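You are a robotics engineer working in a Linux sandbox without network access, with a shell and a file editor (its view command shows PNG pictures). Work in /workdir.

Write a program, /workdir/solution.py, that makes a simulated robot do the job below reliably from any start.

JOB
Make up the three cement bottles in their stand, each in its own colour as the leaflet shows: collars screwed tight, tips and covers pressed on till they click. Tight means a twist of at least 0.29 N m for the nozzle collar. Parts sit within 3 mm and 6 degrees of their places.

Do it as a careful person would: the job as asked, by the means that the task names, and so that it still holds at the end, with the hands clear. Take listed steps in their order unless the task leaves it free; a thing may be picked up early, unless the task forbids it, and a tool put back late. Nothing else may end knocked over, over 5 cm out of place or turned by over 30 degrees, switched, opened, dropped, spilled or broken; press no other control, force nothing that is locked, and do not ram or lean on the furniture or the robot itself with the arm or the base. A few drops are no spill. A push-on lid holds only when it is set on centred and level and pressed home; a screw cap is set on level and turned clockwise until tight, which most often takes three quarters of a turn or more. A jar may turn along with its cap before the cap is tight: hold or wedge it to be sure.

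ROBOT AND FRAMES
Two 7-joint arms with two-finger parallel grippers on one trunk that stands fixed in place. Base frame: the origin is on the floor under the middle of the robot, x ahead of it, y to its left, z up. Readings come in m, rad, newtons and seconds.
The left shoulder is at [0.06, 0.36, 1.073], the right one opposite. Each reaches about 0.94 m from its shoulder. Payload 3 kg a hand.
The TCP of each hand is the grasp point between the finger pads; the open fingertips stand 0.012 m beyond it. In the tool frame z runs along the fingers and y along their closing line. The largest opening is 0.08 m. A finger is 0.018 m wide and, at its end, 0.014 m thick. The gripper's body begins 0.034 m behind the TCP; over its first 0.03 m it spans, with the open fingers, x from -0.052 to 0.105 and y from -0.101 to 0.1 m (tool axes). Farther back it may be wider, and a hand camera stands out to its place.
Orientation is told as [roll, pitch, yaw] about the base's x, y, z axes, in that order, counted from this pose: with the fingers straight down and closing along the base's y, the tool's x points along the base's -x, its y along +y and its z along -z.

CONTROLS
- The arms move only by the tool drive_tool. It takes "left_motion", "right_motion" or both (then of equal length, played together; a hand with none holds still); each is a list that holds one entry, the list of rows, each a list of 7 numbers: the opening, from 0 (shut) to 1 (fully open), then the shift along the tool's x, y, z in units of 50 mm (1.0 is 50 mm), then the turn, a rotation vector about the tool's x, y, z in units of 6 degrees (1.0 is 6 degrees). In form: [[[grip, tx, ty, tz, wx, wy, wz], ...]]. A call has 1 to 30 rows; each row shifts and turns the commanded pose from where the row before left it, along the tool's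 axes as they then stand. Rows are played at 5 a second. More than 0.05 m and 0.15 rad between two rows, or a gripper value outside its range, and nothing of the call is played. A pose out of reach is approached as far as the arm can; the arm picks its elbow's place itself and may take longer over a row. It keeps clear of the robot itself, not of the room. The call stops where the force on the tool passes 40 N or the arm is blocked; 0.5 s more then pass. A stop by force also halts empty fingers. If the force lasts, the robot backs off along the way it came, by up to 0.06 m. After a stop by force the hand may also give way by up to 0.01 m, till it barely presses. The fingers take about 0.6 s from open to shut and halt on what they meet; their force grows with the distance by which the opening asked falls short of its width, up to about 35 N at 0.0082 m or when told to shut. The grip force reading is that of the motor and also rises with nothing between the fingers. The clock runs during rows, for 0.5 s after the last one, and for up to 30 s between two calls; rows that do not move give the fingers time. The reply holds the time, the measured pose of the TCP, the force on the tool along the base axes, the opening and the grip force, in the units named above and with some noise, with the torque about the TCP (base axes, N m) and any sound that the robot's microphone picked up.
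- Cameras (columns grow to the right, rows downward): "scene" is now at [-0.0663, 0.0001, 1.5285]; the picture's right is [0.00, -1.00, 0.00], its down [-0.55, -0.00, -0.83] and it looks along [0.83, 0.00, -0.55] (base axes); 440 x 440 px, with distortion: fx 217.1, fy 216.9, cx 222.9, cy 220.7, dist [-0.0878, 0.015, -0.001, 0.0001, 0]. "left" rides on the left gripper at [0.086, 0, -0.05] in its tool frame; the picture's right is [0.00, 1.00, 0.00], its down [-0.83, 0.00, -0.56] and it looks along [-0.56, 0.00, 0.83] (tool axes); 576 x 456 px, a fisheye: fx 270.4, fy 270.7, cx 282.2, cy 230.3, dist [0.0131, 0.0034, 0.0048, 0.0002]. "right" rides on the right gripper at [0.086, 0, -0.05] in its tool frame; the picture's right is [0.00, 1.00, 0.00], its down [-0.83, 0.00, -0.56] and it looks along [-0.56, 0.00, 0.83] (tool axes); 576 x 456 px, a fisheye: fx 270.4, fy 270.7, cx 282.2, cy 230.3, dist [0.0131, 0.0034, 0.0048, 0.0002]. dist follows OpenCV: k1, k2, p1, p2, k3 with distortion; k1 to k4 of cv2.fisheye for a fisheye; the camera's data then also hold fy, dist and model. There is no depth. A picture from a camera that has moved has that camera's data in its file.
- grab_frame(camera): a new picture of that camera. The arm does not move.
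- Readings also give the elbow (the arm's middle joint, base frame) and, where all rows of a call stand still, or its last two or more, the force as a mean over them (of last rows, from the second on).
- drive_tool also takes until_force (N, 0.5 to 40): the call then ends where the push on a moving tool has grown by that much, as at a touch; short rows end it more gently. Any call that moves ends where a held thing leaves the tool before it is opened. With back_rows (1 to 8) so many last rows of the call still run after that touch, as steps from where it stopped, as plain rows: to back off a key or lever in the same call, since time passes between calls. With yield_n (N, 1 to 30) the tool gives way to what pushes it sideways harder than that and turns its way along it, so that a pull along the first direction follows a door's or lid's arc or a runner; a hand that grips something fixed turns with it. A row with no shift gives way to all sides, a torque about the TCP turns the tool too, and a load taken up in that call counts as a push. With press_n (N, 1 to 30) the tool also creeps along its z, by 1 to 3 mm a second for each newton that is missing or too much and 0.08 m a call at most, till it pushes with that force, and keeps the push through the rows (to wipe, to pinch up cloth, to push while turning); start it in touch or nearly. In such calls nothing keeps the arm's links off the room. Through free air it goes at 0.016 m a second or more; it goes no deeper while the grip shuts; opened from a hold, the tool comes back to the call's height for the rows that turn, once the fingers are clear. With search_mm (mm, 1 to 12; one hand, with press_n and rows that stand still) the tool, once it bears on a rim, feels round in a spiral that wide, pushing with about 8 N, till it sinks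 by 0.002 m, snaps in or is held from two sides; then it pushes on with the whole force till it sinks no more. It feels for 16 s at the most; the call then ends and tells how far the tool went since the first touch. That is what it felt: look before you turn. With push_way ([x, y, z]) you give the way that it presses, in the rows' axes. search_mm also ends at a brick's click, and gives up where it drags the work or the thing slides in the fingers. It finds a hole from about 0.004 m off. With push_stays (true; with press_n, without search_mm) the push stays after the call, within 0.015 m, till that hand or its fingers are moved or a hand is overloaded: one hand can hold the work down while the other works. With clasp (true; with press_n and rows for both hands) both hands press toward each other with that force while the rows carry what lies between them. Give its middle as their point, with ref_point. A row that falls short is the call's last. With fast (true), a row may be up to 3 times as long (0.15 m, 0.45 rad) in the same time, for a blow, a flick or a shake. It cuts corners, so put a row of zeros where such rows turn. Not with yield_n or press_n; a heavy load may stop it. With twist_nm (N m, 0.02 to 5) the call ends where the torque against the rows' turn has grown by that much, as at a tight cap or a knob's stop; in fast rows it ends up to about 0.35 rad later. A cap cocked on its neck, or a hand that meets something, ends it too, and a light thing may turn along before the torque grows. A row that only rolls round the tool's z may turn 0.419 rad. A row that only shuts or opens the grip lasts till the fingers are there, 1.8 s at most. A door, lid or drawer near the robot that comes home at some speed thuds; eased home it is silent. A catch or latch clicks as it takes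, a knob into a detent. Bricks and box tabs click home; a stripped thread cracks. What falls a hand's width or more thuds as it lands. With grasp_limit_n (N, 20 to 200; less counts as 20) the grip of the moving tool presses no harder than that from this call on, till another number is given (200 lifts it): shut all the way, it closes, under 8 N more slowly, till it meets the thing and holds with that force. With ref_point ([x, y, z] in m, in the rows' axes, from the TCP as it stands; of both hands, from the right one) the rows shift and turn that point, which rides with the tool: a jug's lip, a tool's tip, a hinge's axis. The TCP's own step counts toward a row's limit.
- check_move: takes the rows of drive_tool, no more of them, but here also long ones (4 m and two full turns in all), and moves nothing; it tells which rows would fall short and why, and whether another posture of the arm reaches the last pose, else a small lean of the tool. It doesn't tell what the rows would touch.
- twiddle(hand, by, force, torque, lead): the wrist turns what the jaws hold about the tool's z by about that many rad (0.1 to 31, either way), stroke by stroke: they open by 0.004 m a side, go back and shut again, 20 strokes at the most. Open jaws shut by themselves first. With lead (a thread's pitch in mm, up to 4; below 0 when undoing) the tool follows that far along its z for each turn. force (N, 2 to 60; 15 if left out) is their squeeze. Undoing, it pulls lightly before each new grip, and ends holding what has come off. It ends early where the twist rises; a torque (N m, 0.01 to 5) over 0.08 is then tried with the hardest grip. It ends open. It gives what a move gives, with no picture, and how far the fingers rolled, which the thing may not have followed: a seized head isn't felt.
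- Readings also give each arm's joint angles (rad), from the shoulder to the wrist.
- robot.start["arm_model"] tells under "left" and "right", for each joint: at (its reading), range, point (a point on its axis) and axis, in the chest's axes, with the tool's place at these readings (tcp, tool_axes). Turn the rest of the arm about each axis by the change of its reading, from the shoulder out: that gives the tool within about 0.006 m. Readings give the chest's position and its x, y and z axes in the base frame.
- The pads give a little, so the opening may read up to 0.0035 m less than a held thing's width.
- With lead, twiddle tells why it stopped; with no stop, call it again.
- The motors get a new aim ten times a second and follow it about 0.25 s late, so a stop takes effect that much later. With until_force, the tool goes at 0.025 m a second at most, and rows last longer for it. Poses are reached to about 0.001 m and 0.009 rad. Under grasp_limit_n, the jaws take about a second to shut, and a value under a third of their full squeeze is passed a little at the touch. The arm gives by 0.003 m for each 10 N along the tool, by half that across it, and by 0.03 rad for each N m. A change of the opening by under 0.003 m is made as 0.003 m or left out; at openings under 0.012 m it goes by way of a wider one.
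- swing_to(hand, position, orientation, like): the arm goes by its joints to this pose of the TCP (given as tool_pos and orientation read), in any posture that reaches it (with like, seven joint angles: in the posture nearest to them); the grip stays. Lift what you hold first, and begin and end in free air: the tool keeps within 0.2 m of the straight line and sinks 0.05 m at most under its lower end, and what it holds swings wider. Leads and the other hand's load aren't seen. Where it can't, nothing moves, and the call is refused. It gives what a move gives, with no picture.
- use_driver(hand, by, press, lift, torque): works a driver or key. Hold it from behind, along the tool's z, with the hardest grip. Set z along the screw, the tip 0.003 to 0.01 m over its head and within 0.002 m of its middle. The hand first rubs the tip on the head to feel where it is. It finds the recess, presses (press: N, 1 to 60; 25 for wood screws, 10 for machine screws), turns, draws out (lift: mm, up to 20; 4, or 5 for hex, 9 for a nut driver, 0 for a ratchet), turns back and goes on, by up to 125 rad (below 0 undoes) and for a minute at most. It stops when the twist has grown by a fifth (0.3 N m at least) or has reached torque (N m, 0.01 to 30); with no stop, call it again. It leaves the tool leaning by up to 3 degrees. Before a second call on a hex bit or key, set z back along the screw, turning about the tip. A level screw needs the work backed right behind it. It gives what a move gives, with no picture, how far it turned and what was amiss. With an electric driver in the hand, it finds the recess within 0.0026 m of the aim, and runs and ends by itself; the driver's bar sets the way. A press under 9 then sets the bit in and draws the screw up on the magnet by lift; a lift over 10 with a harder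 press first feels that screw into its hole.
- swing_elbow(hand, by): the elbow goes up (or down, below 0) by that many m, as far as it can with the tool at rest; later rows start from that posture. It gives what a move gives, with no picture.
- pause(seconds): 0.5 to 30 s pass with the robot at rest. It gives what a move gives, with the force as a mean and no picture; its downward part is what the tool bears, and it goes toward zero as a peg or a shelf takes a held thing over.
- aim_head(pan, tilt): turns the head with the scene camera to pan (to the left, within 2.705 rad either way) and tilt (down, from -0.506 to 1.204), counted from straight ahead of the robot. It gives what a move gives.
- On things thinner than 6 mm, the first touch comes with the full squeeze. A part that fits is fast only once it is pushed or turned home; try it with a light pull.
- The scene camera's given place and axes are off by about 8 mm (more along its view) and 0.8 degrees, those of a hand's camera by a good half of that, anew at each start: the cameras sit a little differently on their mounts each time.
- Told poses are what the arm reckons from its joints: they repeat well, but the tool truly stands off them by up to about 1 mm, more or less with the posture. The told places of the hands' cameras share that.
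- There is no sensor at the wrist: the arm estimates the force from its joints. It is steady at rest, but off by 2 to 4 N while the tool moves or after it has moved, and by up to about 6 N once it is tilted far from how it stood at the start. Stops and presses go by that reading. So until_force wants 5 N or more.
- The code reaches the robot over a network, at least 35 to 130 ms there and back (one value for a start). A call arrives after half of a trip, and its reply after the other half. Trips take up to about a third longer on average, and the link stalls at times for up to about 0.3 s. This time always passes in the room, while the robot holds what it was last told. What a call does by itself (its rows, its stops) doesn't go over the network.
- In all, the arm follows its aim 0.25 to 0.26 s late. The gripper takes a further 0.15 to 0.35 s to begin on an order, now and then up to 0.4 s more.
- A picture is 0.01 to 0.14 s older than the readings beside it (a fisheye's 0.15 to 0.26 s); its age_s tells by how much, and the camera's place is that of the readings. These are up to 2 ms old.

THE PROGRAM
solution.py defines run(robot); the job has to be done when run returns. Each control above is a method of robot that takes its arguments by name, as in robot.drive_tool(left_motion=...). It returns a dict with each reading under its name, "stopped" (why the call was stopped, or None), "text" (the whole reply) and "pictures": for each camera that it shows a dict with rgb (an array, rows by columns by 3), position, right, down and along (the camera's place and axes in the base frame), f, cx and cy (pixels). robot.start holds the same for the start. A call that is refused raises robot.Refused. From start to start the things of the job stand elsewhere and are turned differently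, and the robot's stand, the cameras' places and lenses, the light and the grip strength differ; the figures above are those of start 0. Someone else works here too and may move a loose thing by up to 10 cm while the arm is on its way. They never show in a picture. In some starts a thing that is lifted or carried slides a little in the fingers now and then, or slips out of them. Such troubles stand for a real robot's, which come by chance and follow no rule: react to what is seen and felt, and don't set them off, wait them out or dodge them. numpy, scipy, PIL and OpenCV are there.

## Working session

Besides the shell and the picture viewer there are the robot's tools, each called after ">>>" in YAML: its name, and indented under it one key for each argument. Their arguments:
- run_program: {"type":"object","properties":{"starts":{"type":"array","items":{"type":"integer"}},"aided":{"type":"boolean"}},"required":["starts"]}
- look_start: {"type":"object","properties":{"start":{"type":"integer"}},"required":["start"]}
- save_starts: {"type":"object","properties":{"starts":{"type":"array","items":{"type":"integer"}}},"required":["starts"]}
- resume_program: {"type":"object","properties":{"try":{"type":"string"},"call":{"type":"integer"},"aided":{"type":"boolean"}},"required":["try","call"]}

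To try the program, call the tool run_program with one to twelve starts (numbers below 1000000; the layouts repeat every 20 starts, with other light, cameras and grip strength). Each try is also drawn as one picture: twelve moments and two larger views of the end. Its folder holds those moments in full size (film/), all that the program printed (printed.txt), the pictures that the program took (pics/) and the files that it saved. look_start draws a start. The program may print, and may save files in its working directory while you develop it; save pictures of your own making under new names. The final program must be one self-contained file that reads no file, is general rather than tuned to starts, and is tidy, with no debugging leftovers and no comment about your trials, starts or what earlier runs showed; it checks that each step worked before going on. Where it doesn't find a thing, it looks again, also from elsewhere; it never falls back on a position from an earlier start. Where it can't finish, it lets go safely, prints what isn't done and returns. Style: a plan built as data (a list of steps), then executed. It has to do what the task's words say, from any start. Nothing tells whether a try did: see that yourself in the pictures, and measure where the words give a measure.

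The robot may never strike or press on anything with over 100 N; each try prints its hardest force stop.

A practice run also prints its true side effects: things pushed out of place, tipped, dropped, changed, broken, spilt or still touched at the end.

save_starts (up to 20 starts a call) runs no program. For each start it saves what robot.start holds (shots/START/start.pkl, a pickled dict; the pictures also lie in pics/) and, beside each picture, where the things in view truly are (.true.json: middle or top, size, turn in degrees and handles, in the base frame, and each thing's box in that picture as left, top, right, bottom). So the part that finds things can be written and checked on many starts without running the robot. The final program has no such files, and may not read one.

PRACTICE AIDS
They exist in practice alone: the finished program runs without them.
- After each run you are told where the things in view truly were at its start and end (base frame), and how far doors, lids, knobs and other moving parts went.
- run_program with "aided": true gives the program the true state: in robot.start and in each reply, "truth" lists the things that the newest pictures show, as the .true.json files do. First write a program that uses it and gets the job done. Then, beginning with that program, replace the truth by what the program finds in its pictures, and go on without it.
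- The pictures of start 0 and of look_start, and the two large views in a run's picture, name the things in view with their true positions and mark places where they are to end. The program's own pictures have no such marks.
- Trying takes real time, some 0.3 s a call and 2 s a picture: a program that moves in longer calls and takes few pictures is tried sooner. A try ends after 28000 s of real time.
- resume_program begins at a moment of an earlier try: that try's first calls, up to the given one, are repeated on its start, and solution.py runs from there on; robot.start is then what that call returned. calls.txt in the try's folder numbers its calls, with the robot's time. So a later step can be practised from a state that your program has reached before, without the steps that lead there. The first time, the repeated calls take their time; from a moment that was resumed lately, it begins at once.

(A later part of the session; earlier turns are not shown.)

View /tmp/m.png

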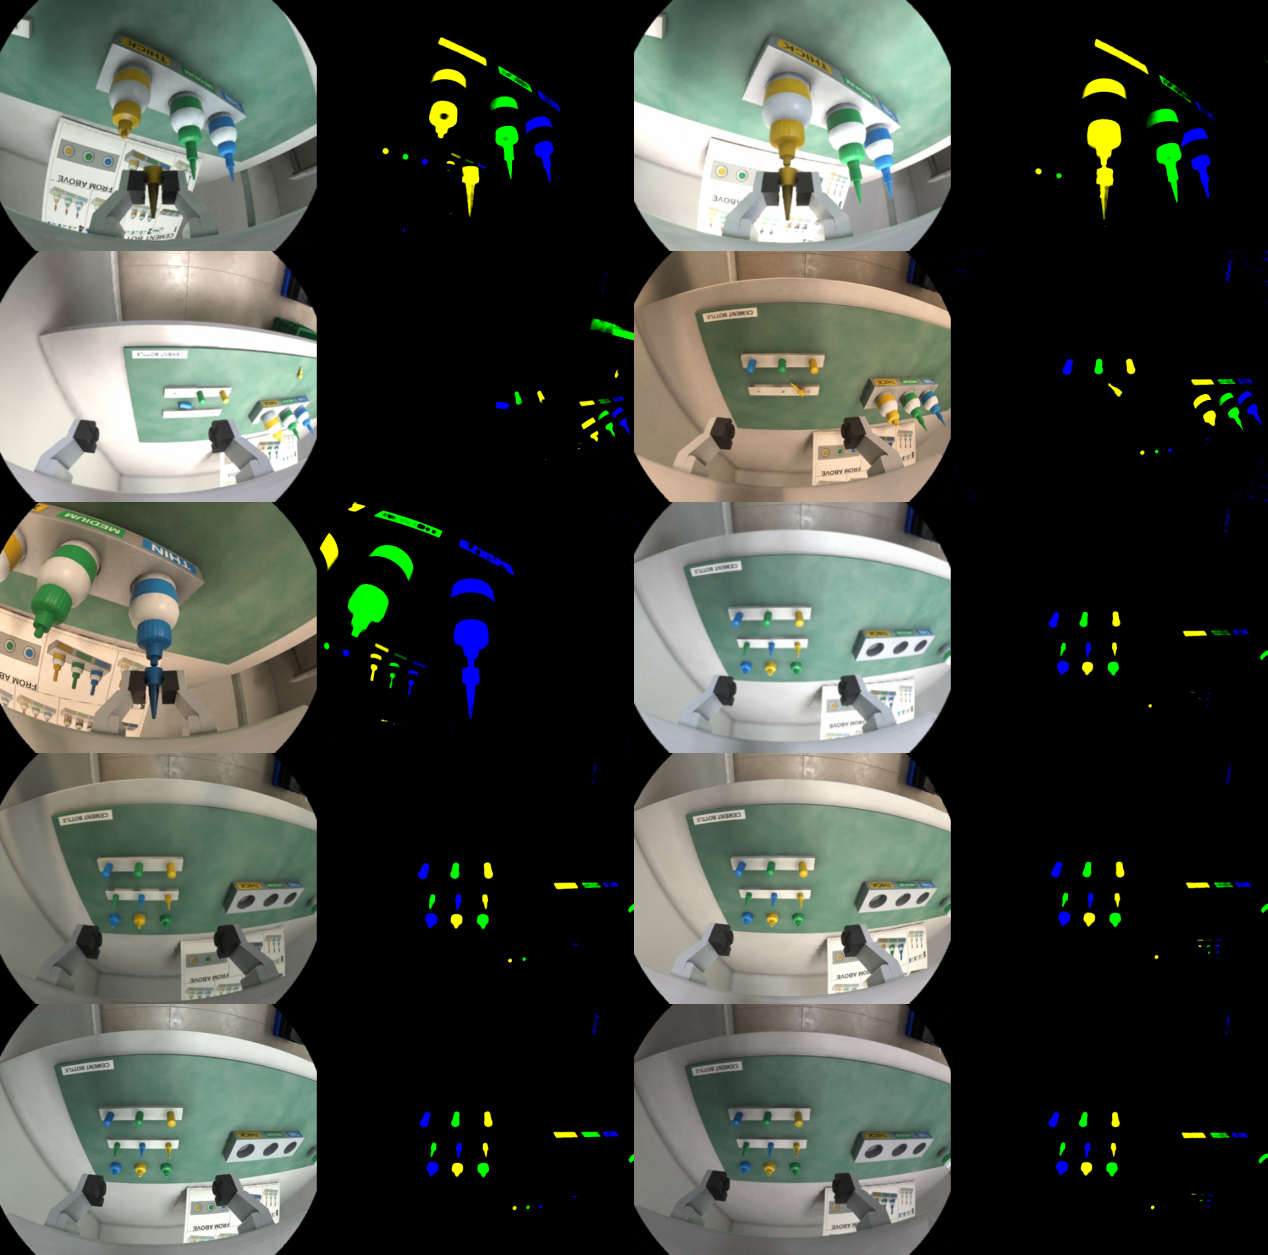

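```bash
cd /workdir; ls; cat build.sh; wc -l src/* dev/*; cat src/a_head* src/b_vision*
```

```text
build.sh
dev
pics
runs
shots
solution.py
src
start0
#!/bin/bash
# build.sh final | build.sh dev ["stop words"] [run-folder "resume words"]
cd /workdir
cat src/a_head.py src/b_vision.py src/c_arm.py src/d_things.py src/e_job.py > solution.py
if [ "$1" = dev ]; then
  printf '\nSTOP_AT = "%s"\n' "$2" >> solution.py
  python3 - "$3" "$4" >> solution.py <<'P'
import sys, pickle, base64, glob
if sys.argv[1]:
    st=[s for s in pickle.load(open(glob.glob(f'/workdir/runs/{sys.argv[1]}*')[0]+'/states.pkl','rb')) if s[0].startswith(sys.argv[2])][0]
    print('RESUME =', repr(base64.b64encode(pickle.dumps(st)).decode())); print('resume at call', st[1], st[0], file=sys.stderr)
else: print('RESUME = None')
P
  python3 -c "import os;print('EXTRA =',repr(open(os.environ['EXTRA']).read() if os.environ.get('EXTRA') else ''))" >> solution.py
  cat dev/addon.py >> solution.py
fi
python3 -c "import ast;ast.parse(open('solution.py').read())" && wc -l solution.py
    48 src/a_head.py
   298 src/b_vision.py
   189 src/c_arm.py
   119 src/d_things.py
   545 src/e_job.py
   127 dev/addon.py
     8 dev/ba.pkl
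    54 dev/ba.py
    15 dev/cam.py
    32 dev/kin.py
    56 dev/lib0.py
    66 dev/lib1.py
    91 dev/lib2.py
    21 dev/mont.py
     2 dev/one_colour.py
    35 dev/pad1.py
    19 dev/pad2.py
    37 dev/pad3.py
     5 dev/part1.py
    19 dev/part2.py
    31 dev/part3.py
    16 dev/rv.py
    26 dev/search_all.py
     2 dev/short.sh
    16 dev/slides.py
    37 dev/vt.py
  1914 total
"""Makes up three cement bottles: bottles into the stand, collars screwed tight, tips and covers clicked on."""
from collections import Counter, namedtuple
from itertools import product

import cv2
import numpy as np
from scipy.spatial.transform import Rotation

MM = 0.001
UP = np.array([0.0, 0.0, 1.0])
FINGERS_DOWN = np.diag([-1.0, 1.0, -1.0])


class Trouble(Exception):
    """A step did not go as it should; the text tells what was seen or felt."""


def turn(vector):
    return Rotation.from_rotvec(vector).as_matrix()


def turn_of(matrix):
    return Rotation.from_matrix(matrix).as_rotvec()


def length(vectors):
    return np.linalg.norm(vectors, axis=-1)


def unit(vectors):
    return vectors / (length(vectors)[..., None] + 1e-12)


def bearing(vector):
    return np.arctan2(vector[1], vector[0])


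def swing(start, end):
    """The rotation vector that takes one direction to another the shortest way."""
    normal = np.cross(start, end)
    return unit(normal) * np.arctan2(length(normal), start @ end)


def axes_along(axis):
    """Axes whose z is the given one and whose y is level."""
    return turn(UP * bearing(axis)) @ turn([0, length(swing(UP, axis)), 0])


# ---------------------------------------------------------------- shapes

# tint: log(R/G) and log(B/G) of the plastic; faintest: the share of it that still counts (the board is a pale green).
Colour = namedtuple('Colour', 'tint faintest')
COLOURS = {'blue': Colour((-0.92, 0.46), 0.27), 'green': Colour((-0.97, -0.47), 0.425), 'yellow': Colour((0.16, -1.25), 0.3)}


def along(corners, spacing):
    """Points spread over a chain of straight lines, and the lines' directions there."""
    points, ways = [], []
    for a, b in zip(corners[:-1], corners[1:]):
        count = max(1, int(length(b - a) / spacing))
        points.append(a + (b - a) * ((np.arange(count) + 0.5) / count)[:, None])
        ways.append(np.tile(unit(b - a), (count, 1)))
    return np.vstack(points), np.vstack(ways)


def circle(radius, height, spacing):
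    """Points round a level circle, and the outward directions there."""
    count = int(2 * np.pi * radius / spacing) + 1
    angle = np.arange(count) * 2 * np.pi / count
    outward = np.c_[np.cos(angle), np.sin(angle), np.zeros(count)]
    return outward * radius + height * UP, outward


def across(points, ways, outward, eye):
    """Directions that cross an edge squarely as the eye sees it, pointing outward."""
    normals = unit(np.cross(ways, points - eye))
    return normals * np.where(np.sum(normals * outward, 1) < 0, -1.0, 1.0)[:, None]


class Lathe:
    """A round part: (height, radius) pairs from its foot up, its coloured heights and its hidden depth, in mm."""

    def __init__(self, profile, band=None, sunk=-1):
        self.heights, self.radii = np.array(profile, float).T * MM
        self.sunk = sunk * MM
        self.height, self.radius = self.heights[-1], self.radii.max()
        self.band = None if band is None else np.array(band) * MM
        self.spacing = self.radius / 10
        levels = np.union1d(self.heights, [] if band is None else self.band)
        angle = np.arange(20) * np.pi / 10
        round_trip = np.c_[np.cos(angle), np.sin(angle), np.zeros(20)]
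        self.rings = np.array([round_trip * self.radius_at(height) + height * UP for height in levels])
        self.painted = [band is None or self.band[0] <= height < self.band[1] for height in levels[:-1]]
        self.surface = np.vstack([circle(self.radius_at(height), height, 6 * MM)[0]
                                  for height in np.linspace(0, self.height, int(self.height / (6 * MM)) + 2)])

    def radius_at(self, height):
        return np.interp(height, self.heights, self.radii)

    def holds(self, points):
        height = points[..., 2]
        within = np.hypot(points[..., 0], points[..., 1]) < self.radius_at(height)
        return within & (height > 0) & (height < self.height)

    def outline(self, eye):
        """Edge points as seen from the eye, the directions across them, and which bound the colour."""
        far = length(eye[:2])
        pieces = []
        for height, radius in zip(self.heights, self.radii):
            points, outward = circle(radius, height, self.spacing)
            pieces.append((points, np.cross(UP, outward), outward))
        for h0, h1, r0, r1 in zip(self.heights[:-1], self.heights[1:], self.radii[:-1], self.radii[1:]):
            cosine = (r0 + (r1 - r0) / (h1 - h0) * (eye[2] - h0)) / far
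            for angle in bearing(eye) + np.array([-1, 1]) * np.arccos(cosine) if abs(cosine) < 1 else ():
                outward = np.array([np.cos(angle), np.sin(angle), 0.0])
                points, ways = along([outward * r0 + h0 * UP, outward * r1 + h1 * UP], self.spacing)
                pieces.append((points, ways, np.tile(outward, (len(points), 1))))
        points, ways, outward = (np.vstack(column) for column in zip(*pieces))
        normals = across(points, ways, outward, eye)
        depths = np.linspace(-1, 1, 161)[:, None] ** 3 * np.hypot(self.height, 2 * self.radius)
        sights = depths * unit(points - eye)[:, None]
        hit = [self.holds((points + side * normals * 0.15 * MM)[:, None] + sights).any(1) for side in (1, -1)]
        keep = (hit[0] != hit[1]) & (points[:, 2] > self.sunk)
        points, normals = points[keep], np.where(hit[0][:, None], -normals, normals)[keep]
        if self.band is None:
            return points, normals, np.ones(len(points), bool)
        coloured = (points[:, 2] > self.band[0]) & (points[:, 2] < self.band[1])
        for height, side in zip(self.band, (-UP, UP)):
            ring, outward = circle(self.radius, height, self.spacing)
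            front = np.sum(unit(eye - ring) * outward, 1) > 0.2
            points = np.vstack([points, ring[front]])
            normals = np.vstack([normals, across(ring, np.cross(UP, outward), side, eye)[front]])
            coloured = np.r_[coloured, np.ones(front.sum(), bool)]
        return points, normals, coloured


class StandShape:
    """The stand, with its origin in the middle of its top, x to the back and y along the pockets."""
    HALF = np.array([34.0, 112.0]) * MM
    HEIGHT, POCKET, PITCH, DEPTH = 28 * MM, 21.75 * MM, 75 * MM, 22 * MM

    def __init__(self, empty_pockets):
        self.empty_pockets = empty_pockets
        corners = np.c_[self.HALF * [(1, 1), (1, -1), (-1, -1), (-1, 1), (1, 1)], np.zeros(5)]
        self.edge, self.ways = along(corners, 4 * MM)
        self.rings, self.painted = np.array([self.edge - 4 * MM * UP, self.edge]), [True]

    def outline(self, eye):
        pieces = [(self.edge, self.ways, np.cross(UP, self.ways))]
        for place in self.empty_pockets:
            rim, outward = circle(self.POCKET, 0.0, 2 * MM)
            pieces.append((rim + [0, place * self.PITCH, 0], np.cross(UP, outward), -outward))
        points, ways, outward = (np.vstack(column) for column in zip(*pieces))
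        return points, across(points, ways, outward, eye), np.zeros(len(points), bool)


class PadShape:
    """The black pad of one open finger as its own hand's camera sees it, in the tool frame."""
    CHAINS = ([(6, -1.0, 11.7), (6, 9.0, 11.8)], [(9, 9.15, 8.0), (9, 9.2, -4.5)], [(8, 8.4, -5.2), (-8, 8.4, -5.2)],
              [(-9, 7.5, -5.25), (-9, 0.5, -5.2)], [(-9, 0.1, -4.5), (-9, 0.1, 0.0)],
              [(-9, -0.2, 7.0), (-6, -0.2, 11.0), (-3, -0.2, 12.0)])

    def __init__(self, side):
        self.scale = np.array([1, side, 1]) * MM

    def outline(self, eye):
        chains = [along((np.array(chain) + [0, 40, 0]) * self.scale, 0.7 * MM) for chain in self.CHAINS]
        points, ways = (np.vstack(column) for column in zip(*chains))
        return points, across(points, ways, points - [0, 44, 3] * self.scale, eye), np.ones(len(points), bool)


# ---------------------------------------------------------------- seeing

# shown: share of a part's coloured area that shows its colour; overlap: the same, less what shows outside it.
Match = namedtuple('Match', 'shown overlap middle')


class View:
    """One picture of a hand's fisheye camera, and where it was taken from."""
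    GLINT = cv2.getStructuringElement(cv2.MORPH_ELLIPSE, (7, 7))

    def __init__(self, picture, origin, axes):
        self.origin, self.axes = origin, axes
        self.focus = np.array([picture['f'], picture['fy']])
        self.centre = np.array([picture['cx'], picture['cy']])
        self.dist = np.array(picture['dist'])
        self.rgb = cv2.GaussianBlur(picture['rgb'].astype(np.float32), (0, 0), 0.6)
        logs = np.log(self.rgb + 6)
        chroma = logs[..., [0, 2]] - logs[..., 1:2]
        usable = chroma[::3, ::3][((self.rgb.min(2) > 40) & (self.rgb.max(2) < 245))[::3, ::3]]
        white = np.array([0.02, -0.07])
        for spread in (0.22, 0.15, 0.12):
            white = np.median(usable[length(usable - white) < spread], 0)
        self.paint = {}
        for name, (tint, faintest) in COLOURS.items():
            share = (chroma - white) @ tint / np.dot(tint, tint)
            stray = np.abs((chroma - white) @ [tint[1], -tint[0]]) / np.dot(tint, tint)
            paint = np.clip(4 * (share - faintest), 0, 1) * np.clip(3 - 6 * stray / share.clip(0.1), 0, 1)
            self.paint[name] = cv2.morphologyEx(paint.astype(np.float32), cv2.MORPH_CLOSE, self.GLINT)
        self.paint['black'] = -logs.mean(2)
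        self.paint['grey'] = np.clip(2 - length(chroma - white) / 0.1, 0, 1).astype(np.float32) * (self.rgb.max(2) > 25)

    def stretch(self, angle):
        return 1 + sum(k * angle ** (2 * n + 2) for n, k in enumerate(self.dist))

    def project(self, points):
        local = (points - self.origin) @ self.axes
        aside = np.hypot(local[..., 0], local[..., 1]) + 1e-12
        angle = np.arctan2(aside, local[..., 2])
        return self.centre + self.focus * local[..., :2] * (angle * self.stretch(angle) / aside)[..., None]

    def ray(self, pixel):
        offset = (pixel - self.centre) / self.focus
        angle = bent = length(offset) + 1e-12
        for _ in range(5):
            angle = bent / self.stretch(angle)
        return self.axes @ np.r_[np.sin(angle) * offset / bent, np.cos(angle)]

    def patches(self, colour):
        """The middles of the patches of a colour."""
        _, _, stats, middles = cv2.connectedComponentsWithStats((self.paint[colour] > 0.5).astype(np.uint8))
        return middles[1:][stats[1:, cv2.CC_STAT_AREA] >= 30]

    def match(self, shape, colour, place, axes):
        """How a part in that pose would agree with the colour seen there."""
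        rings = place + shape.rings @ axes.T
        pixels = self.project(rings)
        low = np.maximum(pixels.min((0, 1)).astype(int) - 5, 0)
        high = np.maximum(pixels.max((0, 1)).astype(int) + 6, 0)
        seen = self.paint[colour][low[1]:high[1], low[0]:high[0]]
        mask = np.zeros(seen.shape, np.uint8)
        for k in np.argsort(-length((rings[1:] + rings[:-1]).mean(1) / 2 - self.origin)) if seen.size else ():
            hull = cv2.convexHull(((pixels[k:k + 2] - low) * 16).reshape(-1, 2).astype(np.int32))
            cv2.fillConvexPoly(mask, hull, int(shape.painted[k]), shift=4)
        if not mask.any():
            return Match(0.0, 0.0, pixels.mean((0, 1)))
        seen = cv2.dilate(seen, cv2.getStructuringElement(cv2.MORPH_CROSS, (3, 3)))
        common = np.minimum(seen, mask).sum()
        return Match(common / mask.sum(), common / np.maximum(seen, mask).sum(), low + np.argwhere(mask).mean(0)[::-1])

    def frames(self, point):
        """Whether a point lies near by and well inside the picture."""
        return length(point - self.origin) < 0.3 and (np.abs(self.project(point) - self.centre) < (210, 190)).all()

    @staticmethod
    def sample(image, pixels):
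        return cv2.remap(image, pixels.astype(np.float32), None, cv2.INTER_LINEAR, borderMode=cv2.BORDER_REPLICATE)

    def lines(self, points, normals):
        """Pixels of edge points, the directions across them in the picture, and metres per pixel that way."""
        pixels = self.project(points)
        step = (self.project(points + normals * 0.1 * MM) - pixels) / (0.1 * MM)
        return pixels, unit(step), 1 / length(step)

    def rough_offsets(self, points, normals, coloured, colour, reach):
        """How far each edge point is off along its normal when the outline slides as a whole, in m."""
        pixels, ways, scale = self.lines(points, normals)
        limit = int(np.clip(reach / np.median(scale), 2, 40))
        shifts = np.mgrid[-limit:limit + 1, -limit:limit + 1].reshape(2, -1).T
        spots, step = pixels[:, None] + shifts, 1.5 * ways[:, None]
        change = self.sample(self.rgb, spots - step) - self.sample(self.rgb, spots + step)
        score = np.minimum(length(change) / 80, 0.5)
        if coloured.any():
            paint = self.paint[colour]
            score[coloured] = (self.sample(paint, spots - step) - self.sample(paint, spots + step))[coloured]
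        best = shifts[np.argmax(score.mean(0) - 0.03 * np.sum(shifts ** 2, 1) / limit ** 2)]
        return ways @ best * scale, scale, np.ones(len(points))

    def edge_offsets(self, points, normals, coloured, colour, reach):
        """How far the nearest fitting edge lies from each point along its normal, in m, and how clear it is."""
        pixels, ways, scale = self.lines(points, normals)
        steps = np.arange(-reach - 1.5, reach + 1.6, 0.5)
        spots = pixels[:, None] + steps[:, None] * ways[:, None]
        sideways = (ways @ [[0, 1], [-1, 0]])[:, None]
        tones = sum(self.sample(self.rgb, spots + side * sideways) for side in (-1, 0, 1)) / 3
        slope = length(tones[:, 2:] - tones[:, :-2])[:, 1:-1]
        score = slope[:, 1:-1] * (slope[:, 1:-1] >= np.maximum(slope[:, 2:], slope[:, :-2]))
        if coloured.any():
            paint = self.sample(self.paint[colour], spots)
            score[coloured] *= np.clip(2 * (paint[:, :-6] - paint[:, 6:]), 0, 1)[coloured]
        best = np.argmax(np.sqrt(score) * (1 - 0.6 * (steps[3:-3] / reach) ** 2), axis=1)
        rows = np.arange(len(points))
        before, peak, after = (slope[rows, best + k] for k in range(3))
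        fine = np.clip((before - after) / (4 * np.minimum(before - 2 * peak + after, -1e-6)), -0.25, 0.25)
        shown = (np.abs(pixels - self.centre) < np.array(self.rgb.shape[1::-1]) / 2 - 8).all(1)
        return (steps[3:-3][best] + fine) * scale, scale, np.clip(score[rows, best] / 6 - 0.4, 0, 1) * shown


def fit(views, shapes, colour, place, axes, doubt, frame=np.eye(3), reach=10 * MM):
    """Move shapes, as one body, till their outlines lie on the edges in the views.

    doubt tells how far the given pose may be off: three shifts and three turns along the frame's axes.
    Returns the place, the axes and the share of the outline that lies on edges.
    """
    state, stiffness = np.zeros(7), np.diag(1 / np.r_[doubt, 0.4] ** 2)
    for search, tolerance in ((None, 1e3), (None, 1e3), (4, 2), (3, 1.2), (2, 0.8), (2, 0.6), (2, 0.6)):
        now, lean = place + frame @ state[:3], turn(frame @ state[3:6]) @ axes
        rows, misses, weights = [], [], []
        for view, shape in product(views, shapes):
            points, normals, coloured = shape.outline((view.origin - now) @ lean)
            levers, normals = points @ lean.T, normals @ lean.T
            if search is None:
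                offsets, scale, clear = view.rough_offsets(now + levers, normals, coloured, colour, reach)
            else:
                offsets, scale, clear = view.edge_offsets(now + levers, normals, coloured, colour, search)
            slopes = np.c_[normals @ frame, np.cross(levers, normals) @ frame] / scale[:, None]
            rows.append(np.c_[slopes, np.ones(len(points))] * (np.arange(7) < (7 if search else 3)))
            misses.append(offsets / scale - state[6])
            weights.append(clear)
        rows, misses, weights = np.vstack(rows), np.concatenate(misses), np.concatenate(weights)
        step = np.zeros(7)
        for _ in range(4):
            trust = weights / (1 + ((misses - rows @ step) / tolerance) ** 2) ** 2
            step = np.linalg.solve(rows.T * trust @ rows + stiffness, rows.T * trust @ misses - stiffness @ state)
        state += step
        reach = 2 * MM
    matched = np.mean((np.abs(misses - rows @ step) < 0.8) & (weights > 0.3))
    return place + frame @ state[:3], turn(frame @ state[3:6]) @ axes, matched


def meet(views, pixels):
    """The point nearest to the rays through one pixel of each view, and how far it lies from them."""
    rays = [view.ray(pixel) for view, pixel in zip(views, pixels)]
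    flats = [np.eye(3) - np.outer(ray, ray) for ray in rays]
    point = np.linalg.solve(sum(flats) + 1e-9 * np.eye(3), sum(flat @ view.origin for flat, view in zip(flats, views)))
    return point, max(length(flat @ (point - view.origin)) for flat, view in zip(flats, views))


def spots(views, colour):
    """The places ahead of the cameras where all the views show a patch of the colour."""
    meetings = (meet(views, pixels) for pixels in product(*(view.patches(colour) for view in views)))
    return [point for point, miss in meetings if miss < 4 * MM and 0.03 < (point - views[0].origin) @ views[0].axes[:, 2] < 0.5]


def lay_on(views, shape, colour, spot, axes):
    """Centre a shape with these axes on the patch of colour at a spot; returns how well they overlap, and its place."""
    place = spot - axes @ shape.rings.mean((0, 1))
    place = place + spot - meet(views, [view.match(shape, colour, place, axes).middle for view in views])[0]
    return np.mean([view.match(shape, colour, place, axes).overlap for view in views]), place


def painted(views, colour, points):
    """The share of the points that show the colour."""
    return np.mean([view.sample(view.paint[colour], view.project(points)[None]) for view in views])
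```

```bash
cd /workdir; cat src/c_arm*
```

```text
# ---------------------------------------------------------------- hands

def tool_axes(yaw, tilt=0.0):
    """Fingers down, turned by yaw; a tilt above zero lowers the camera."""
    return turn(UP * yaw) @ turn([0, -tilt, 0]) @ FINGERS_DOWN


class Link:
    """The robot, and its latest readings."""

    def __init__(self, robot):
        self.robot, self.reply = robot, robot.start

    def call(self, control, **arguments):
        try:
            self.reply = getattr(self.robot, control)(**arguments)
        except self.robot.Refused as refusal:
            raise Trouble(f'{control} was refused: {refusal}') from None
        return self.reply


class Hand:
    SHIFT_UNIT, TURN_UNIT, OPEN = 50 * MM, np.radians(6), 80 * MM
    PAD = np.array([0, 0, 4 * MM])
    TWIST_LIMIT = np.radians(142)
    BODY = (((-22, -101, -110), (22, 101, -34)), ((-52, -16, -80), (-20, 16, -45)), ((72, -15, -82), (112, 15, -43)))
    FINGER = (((-9, 0, -6), (9, 14, 12)), ((-11, 8, -34), (11, 27, -6)))

    def __init__(self, link, side):
        self.link, self.side = link, side
        self.sign = 1 if side == 'left' else -1
        self.shoulder = np.array([0.06, 0.36 * self.sign, 1.073])
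        self.lens = np.array([0.086, 0.0, -0.0504])
        self.lens_axes = turn([0, -np.arctan2(0.5617, 0.8273), 0]) @ turn(UP * np.pi / 2)
        self.opening = self.OPEN
        self.load = self.load_foot = self.load_axes = None
        self.aim, self.aim_axes = self.place, self.axes

    def reading(self, name):
        return np.array(self.link.reply[f'{self.side}_{name}'])

    @property
    def place(self):
        return self.reading('tool_pos')

    @property
    def axes(self):
        return Rotation.from_euler('xyz', self.reading('orientation')).as_matrix() @ FINGERS_DOWN

    @property
    def is_level(self):
        return self.axes[2, 2] > -0.3

    def spare_reach(self, place, axes):
        wrist = (place - self.shoulder) @ axes - [0, 0, 0.207]
        return 0.718 - np.hypot(wrist[2], length(wrist[:2]) - 0.088)

    def within_reach(self, place, axes):
        while self.spare_reach(place, axes) < 3 * MM:
            place = place + 2 * MM * unit(self.shoulder - place)
        return place

    def middle_yaw(self, place):
        """The yaw at which the wrist's last joint is in the middle of its range."""
        return bearing(place - self.shoulder) - 0.8 * self.sign

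    def posture(self, place, axes):
        """A pose as seven numbers that can be blended: place, lean and a yaw within the wrist's range."""
        lean = swing(-UP, axes[:, 2])
        twist = bearing(-turn(-lean) @ axes[:, 0]) - self.middle_yaw(place)
        return np.r_[place, lean, self.middle_yaw(place) + (twist + np.pi) % (2 * np.pi) - np.pi]

    def twist(self, place, axes):
        return self.posture(place, axes)[6] - self.middle_yaw(place)

    def path(self, start, start_axes, end, end_axes, step):
        first, last = self.posture(start, start_axes), self.posture(end, end_axes)
        change = last - first
        count = int(max(length(change[:3]) / step, (length(change[3:6]) + abs(change[6])) / 0.13)) + 1
        return [(pose[:3], turn(pose[3:6]) @ tool_axes(pose[6])) for pose in np.linspace(first, last, count + 1)[1:]]

    def boxes(self, opening, loaded=True):
        """Lowest and highest corners of the boxes that the hand and its load fill, in the tool frame."""
        finger = np.array(self.FINGER) * MM + [0, opening / 2, 0]
        boxes = [np.array(self.BODY) * MM, finger, np.sort(finger * [1, -1, 1], axis=1)]
        if loaded and self.load:
            points = self.load_foot + self.load.shape.surface @ self.load_axes.T
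            boxes.append([[points.min(0), points.max(0)]])
        return np.concatenate(boxes)

    def drive(self, rows, **how):
        """Play rows of shifts and turns; returns whether they all ran."""
        rows = [[self.opening / self.OPEN, *map(float, row)] for row in rows]
        stopped = self.link.call('drive_tool', **{f'{self.side}_motion': [rows]}, **how)['stopped']
        if stopped or 'press_n' in how:
            self.aim, self.aim_axes = self.place, self.axes
        if self.load and (self.reading('width') < self.load.shape.radius or 'left the tool' in (stopped or '')):
            part, self.load = self.load, None
            part.lose(self.place)
            raise Trouble(f'the {part} is not between the fingers')
        if stopped and 'until_force' not in how:
            raise Trouble(f'the {self.side} hand was stopped: {stopped}')
        return not stopped

    def follow(self, poses, **how):
        for start in range(0, len(poses), 30):
            rows = []
            for place, axes in poses[start:start + 30]:
                shift = np.round((place - self.aim) @ self.aim_axes, 4)
                spin = np.round(turn_of(self.aim_axes.T @ axes) / self.TURN_UNIT, 2)
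                rows.append(np.r_[shift / self.SHIFT_UNIT, spin])
                self.aim = self.aim + self.aim_axes @ shift
                self.aim_axes = self.aim_axes @ turn(spin * self.TURN_UNIT)
            if not self.drive(rows, **how):
                return False
        return True

    def go(self, place, axes=None, step=35 * MM, **how):
        return self.follow(self.path(self.aim, self.aim_axes, place, self.aim_axes if axes is None else axes, step), **how)

    def settle(self, place, axes):
        """Go to a pose in free air and take out what error is left."""
        self.go(place, axes, 8 * MM)
        for _ in range(4):
            miss, spin = place - self.place, turn_of(axes @ self.axes.T)
            if length(miss * [1, 1, 0.5]) < 0.3 * MM and length(spin) < 0.01:
                break
            if length(miss) > 8 * MM or length(spin) > 0.1:
                self.aim, self.aim_axes = self.place, self.axes
                raise Trouble(f'the {self.side} hand fell short of its aim')
            self.follow([(self.aim + 0.8 * miss, turn(0.8 * spin) @ self.aim_axes)])
        self.aim, self.aim_axes = self.place, self.axes

    def roll(self, angle, step=0.4, **how):
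        """Turn about the fingers' axis; above zero is clockwise as seen from the wrist."""
        count = int(np.ceil(abs(angle) / step))
        spin = round(angle / count / self.TURN_UNIT, 2)
        self.aim_axes = self.aim_axes @ turn(UP * spin * count * self.TURN_UNIT)
        self.drive([[0, 0, 0, 0, 0, spin]] * count, **how)

    def swing_to(self, place, axes, like):
        angles = Rotation.from_matrix(axes @ FINGERS_DOWN).as_euler('xyz')
        stopped = self.link.call('swing_to', hand=self.side, position=place.tolist(), orientation=angles.tolist(),
                                 like=like)['stopped']
        self.aim, self.aim_axes = self.place, self.axes
        if stopped:
            raise Trouble(f'the {self.side} arm was stopped: {stopped}')

    def jaws(self, opening):
        if opening != self.opening:
            self.opening = opening
            self.drive([np.zeros(6)])

    def take(self, part):
        """Shut the fingers on a part, which they centre between them."""
        self.load_foot, self.load_axes = (part.foot - self.place) @ self.axes, self.axes.T @ part.axes
        self.load_axes = turn(swing(self.load_axes[:, 2], unit(self.load_axes[:, 2] * [1, 0, 1]))) @ self.load_axes
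        self.load_foot[1] = 0.0
        self.load = part
        part.lose(part.foot)
        self.jaws(0.0)

    def look(self):
        self.link.call('pause', seconds=0.5)
        picture = self.link.robot.grab_frame(camera=self.side)['pictures'][self.side]
        return View(picture, self.place + self.axes @ self.lens, self.axes @ self.lens_axes)

    def calibrate(self):
        """Find how the camera sits on its mount from where it shows the open finger pads."""
        self.jaws(self.OPEN)
        place, axes, matched = fit([self.look()], [PadShape(-1), PadShape(1)], 'black', self.place, self.axes,
                                   [4 * MM] * 3 + [0.005] * 3, reach=12 * MM)
        if matched < 0.8:
            raise Trouble(f'the {self.side} camera does not show the finger pads clearly')
        self.lens = (self.place + self.axes @ self.lens - place) @ axes
        self.lens_axes = axes.T @ self.axes @ self.lens_axes


def gap(boxes, place, axes, points):
    """The distance from boxes that ride on the tool to the nearest of the points."""
    local = ((points - place) @ axes)[:, None]
    return length(np.maximum(0, np.maximum(boxes[:, 0] - local, local - boxes[:, 1]))).min()


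def lowest(boxes, place, axes):
    """The height of the lowest corner of boxes that ride on the tool."""
    return place[2] + (boxes * axes[2]).min(1).sum(1).min()
```

```bash
cd /workdir; cat src/d_things*
```

```text
# ---------------------------------------------------------------- things

# grip: height of the pads on the part; tilt: the hand's preferred lean;
# mouth, seat: height of the part's foot on its base where it first meets it and where it comes to rest.
Kind = namedtuple('Kind', 'name shape grip tilt slack mouth seat')
BOTTLE_PROFILE = [(0, 18.5), (2.5, 21), (52, 21), (56.7, 19.9), (60.8, 17.4), (63.5, 12), (64.5, 9), (74, 9), (76, 8.3)]
COLLAR_PROFILE = [(0, 12.7), (0.4, 13), (11.5, 13), (13, 12.4), (15.5, 5.7), (23.7, 5.5), (23.8, 2.7), (29.5, 2.4)]
SEATED_BOTTLE = Lathe(BOTTLE_PROFILE, band=(30, 48), sunk=25)
BOTTLE = Kind('bottle', Lathe(BOTTLE_PROFILE, band=(30, 48)), 43 * MM, 0.0, 0.15, 22 * MM, 0.0)
COLLAR = Kind('collar', Lathe(COLLAR_PROFILE), 10.5 * MM, 0.25, 0.01, 76 * MM, 74 * MM)
TIP = Kind('tip', Lathe([(0, 5.8), (11, 5.8), (11.1, 3.7), (32.8, 1.0)]), 11.5 * MM, 0.4, 0.02, 30 * MM, 24 * MM)
COVER = Kind('cover', Lathe([(0, 6.3), (24, 6.35), (26, 6.0), (28, 2.7)]), 12.5 * MM, 0.4, 0.02, 33 * MM, 11 * MM)
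COLLAR_HOME = 66 * MM
LOOSE, ON_BASE, RUN_DOWN, TIGHT = range(4)


class Stand:
    """The stand: the middle of its top, its axes, and which pocket each colour's label marks."""

    def __init__(self, top, yaw):
        self.top, self.axes = top, turn(UP * yaw)
        self.pockets, self.empty = {}, {-1, 0, 1}

    @classmethod
    def find(cls, views):
        """The stand, if a grey patch in the views has its outline and its three labels."""
        shape = StandShape(())
        for spot in spots(views, 'grey'):
            yaws = np.radians(np.arange(-60, 61, 3))
            guesses = [(*lay_on(views, shape, 'grey', spot, turn(UP * yaw)), yaw) for yaw in yaws]
            share, top, yaw = max(guesses, key=lambda guess: guess[0])
            stand = cls(top, yaw)
            if share > 0.5 and stand.measure(views, 0.7) and stand.read_labels(views):
                return stand
        return None

    def read_labels(self, views):
        label = np.mgrid[-34:-34:1j, -32:32:33j, -24:-4:9j].reshape(3, -1).T * MM
        for colour in COLOURS:
            shares = [painted(views, colour, self.top + (label + [0, index * StandShape.PITCH, 0]) @ self.axes.T)
                      for index in (-1, 0, 1)]
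            if max(shares) > 0.02:
                self.pockets[colour] = int(np.argmax(shares)) - 1
        return len(set(self.pockets.values())) == 3

    def measure(self, views, needed=0.45):
        """Correct the pose by the views; returns whether they show the stand there."""
        top, axes, matched = fit(views, [StandShape(self.empty)], None, self.top, self.axes,
                                 [5 * MM] * 3 + [1e-5, 1e-5, 0.05])
        if matched > needed:
            self.top, self.axes = top, axes
        return matched > needed

    def depth_of(self, points):
        """How deep each point lies inside the stand, pockets not counted; below zero outside it."""
        local = (points - self.top) @ self.axes
        return np.minimum((StandShape.HALF - np.abs(local[..., :2])).min(-1), -local[..., 2])

    def surface(self):
        grid = np.mgrid[-1:1:9j, -1:1:27j].reshape(2, -1).T * StandShape.HALF
        return self.top + np.vstack([np.c_[grid, np.full(len(grid), z)] for z in (0, -14 * MM)]) @ self.axes.T


class Pocket:
    def __init__(self, stand, colour):
        self.stand, self.colour, self.index = stand, colour, stand.pockets[colour]

    def __str__(self):
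        return f'{self.colour} pocket'

    def at(self, height):
        return self.stand.top + self.stand.axes @ [0, self.index * StandShape.PITCH, height - StandShape.DEPTH]

    def measure(self, views):
        return self.stand.measure(views)


class Part:
    """A bottle, collar, tip or cover, the base that it goes on, and its pose where that is known."""
    POSES = [np.eye(3)] + [axes_along(np.array([np.cos(a), np.sin(a), 0])) for a in np.arange(18) * np.pi / 9]

    def __init__(self, kind, colour, base):
        self.kind, self.colour, self.base = kind, colour, base
        self.foot, self.axes, self.lost_near = None, np.eye(3), None
        self.state = LOOSE

    def __str__(self):
        return f'{self.colour} {self.kind.name}'

    @property
    def shape(self):
        return SEATED_BOTTLE if self.kind is BOTTLE and self.state != LOOSE else self.kind.shape

    @property
    def lean(self):
        return length(swing(UP, self.axes[:, 2]))

    def at(self, height):
        return self.foot + self.axes[:, 2] * height

    def surface(self):
        return self.foot + self.shape.surface @ self.axes.T

    def lose(self, near):
        self.foot, self.lost_near, self.state = None, near, LOOSE

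    def shown(self, views, foot, axes):
        return np.mean([view.match(self.shape, self.colour, foot, axes).shown for view in views])

    def measure(self, views, reach=10 * MM, needed=0.35):
        """Correct the pose by the views; returns whether they show the part there."""
        foot, axes, matched = fit(views, [self.shape], self.colour, self.foot, self.axes, [5 * MM] * 3 + [0.1] * 3,
                                  reach=reach)
        seen = matched > needed and self.shown(views, foot, axes) > 0.55
        if seen:
            self.foot, self.axes = foot, axes
        return seen
```

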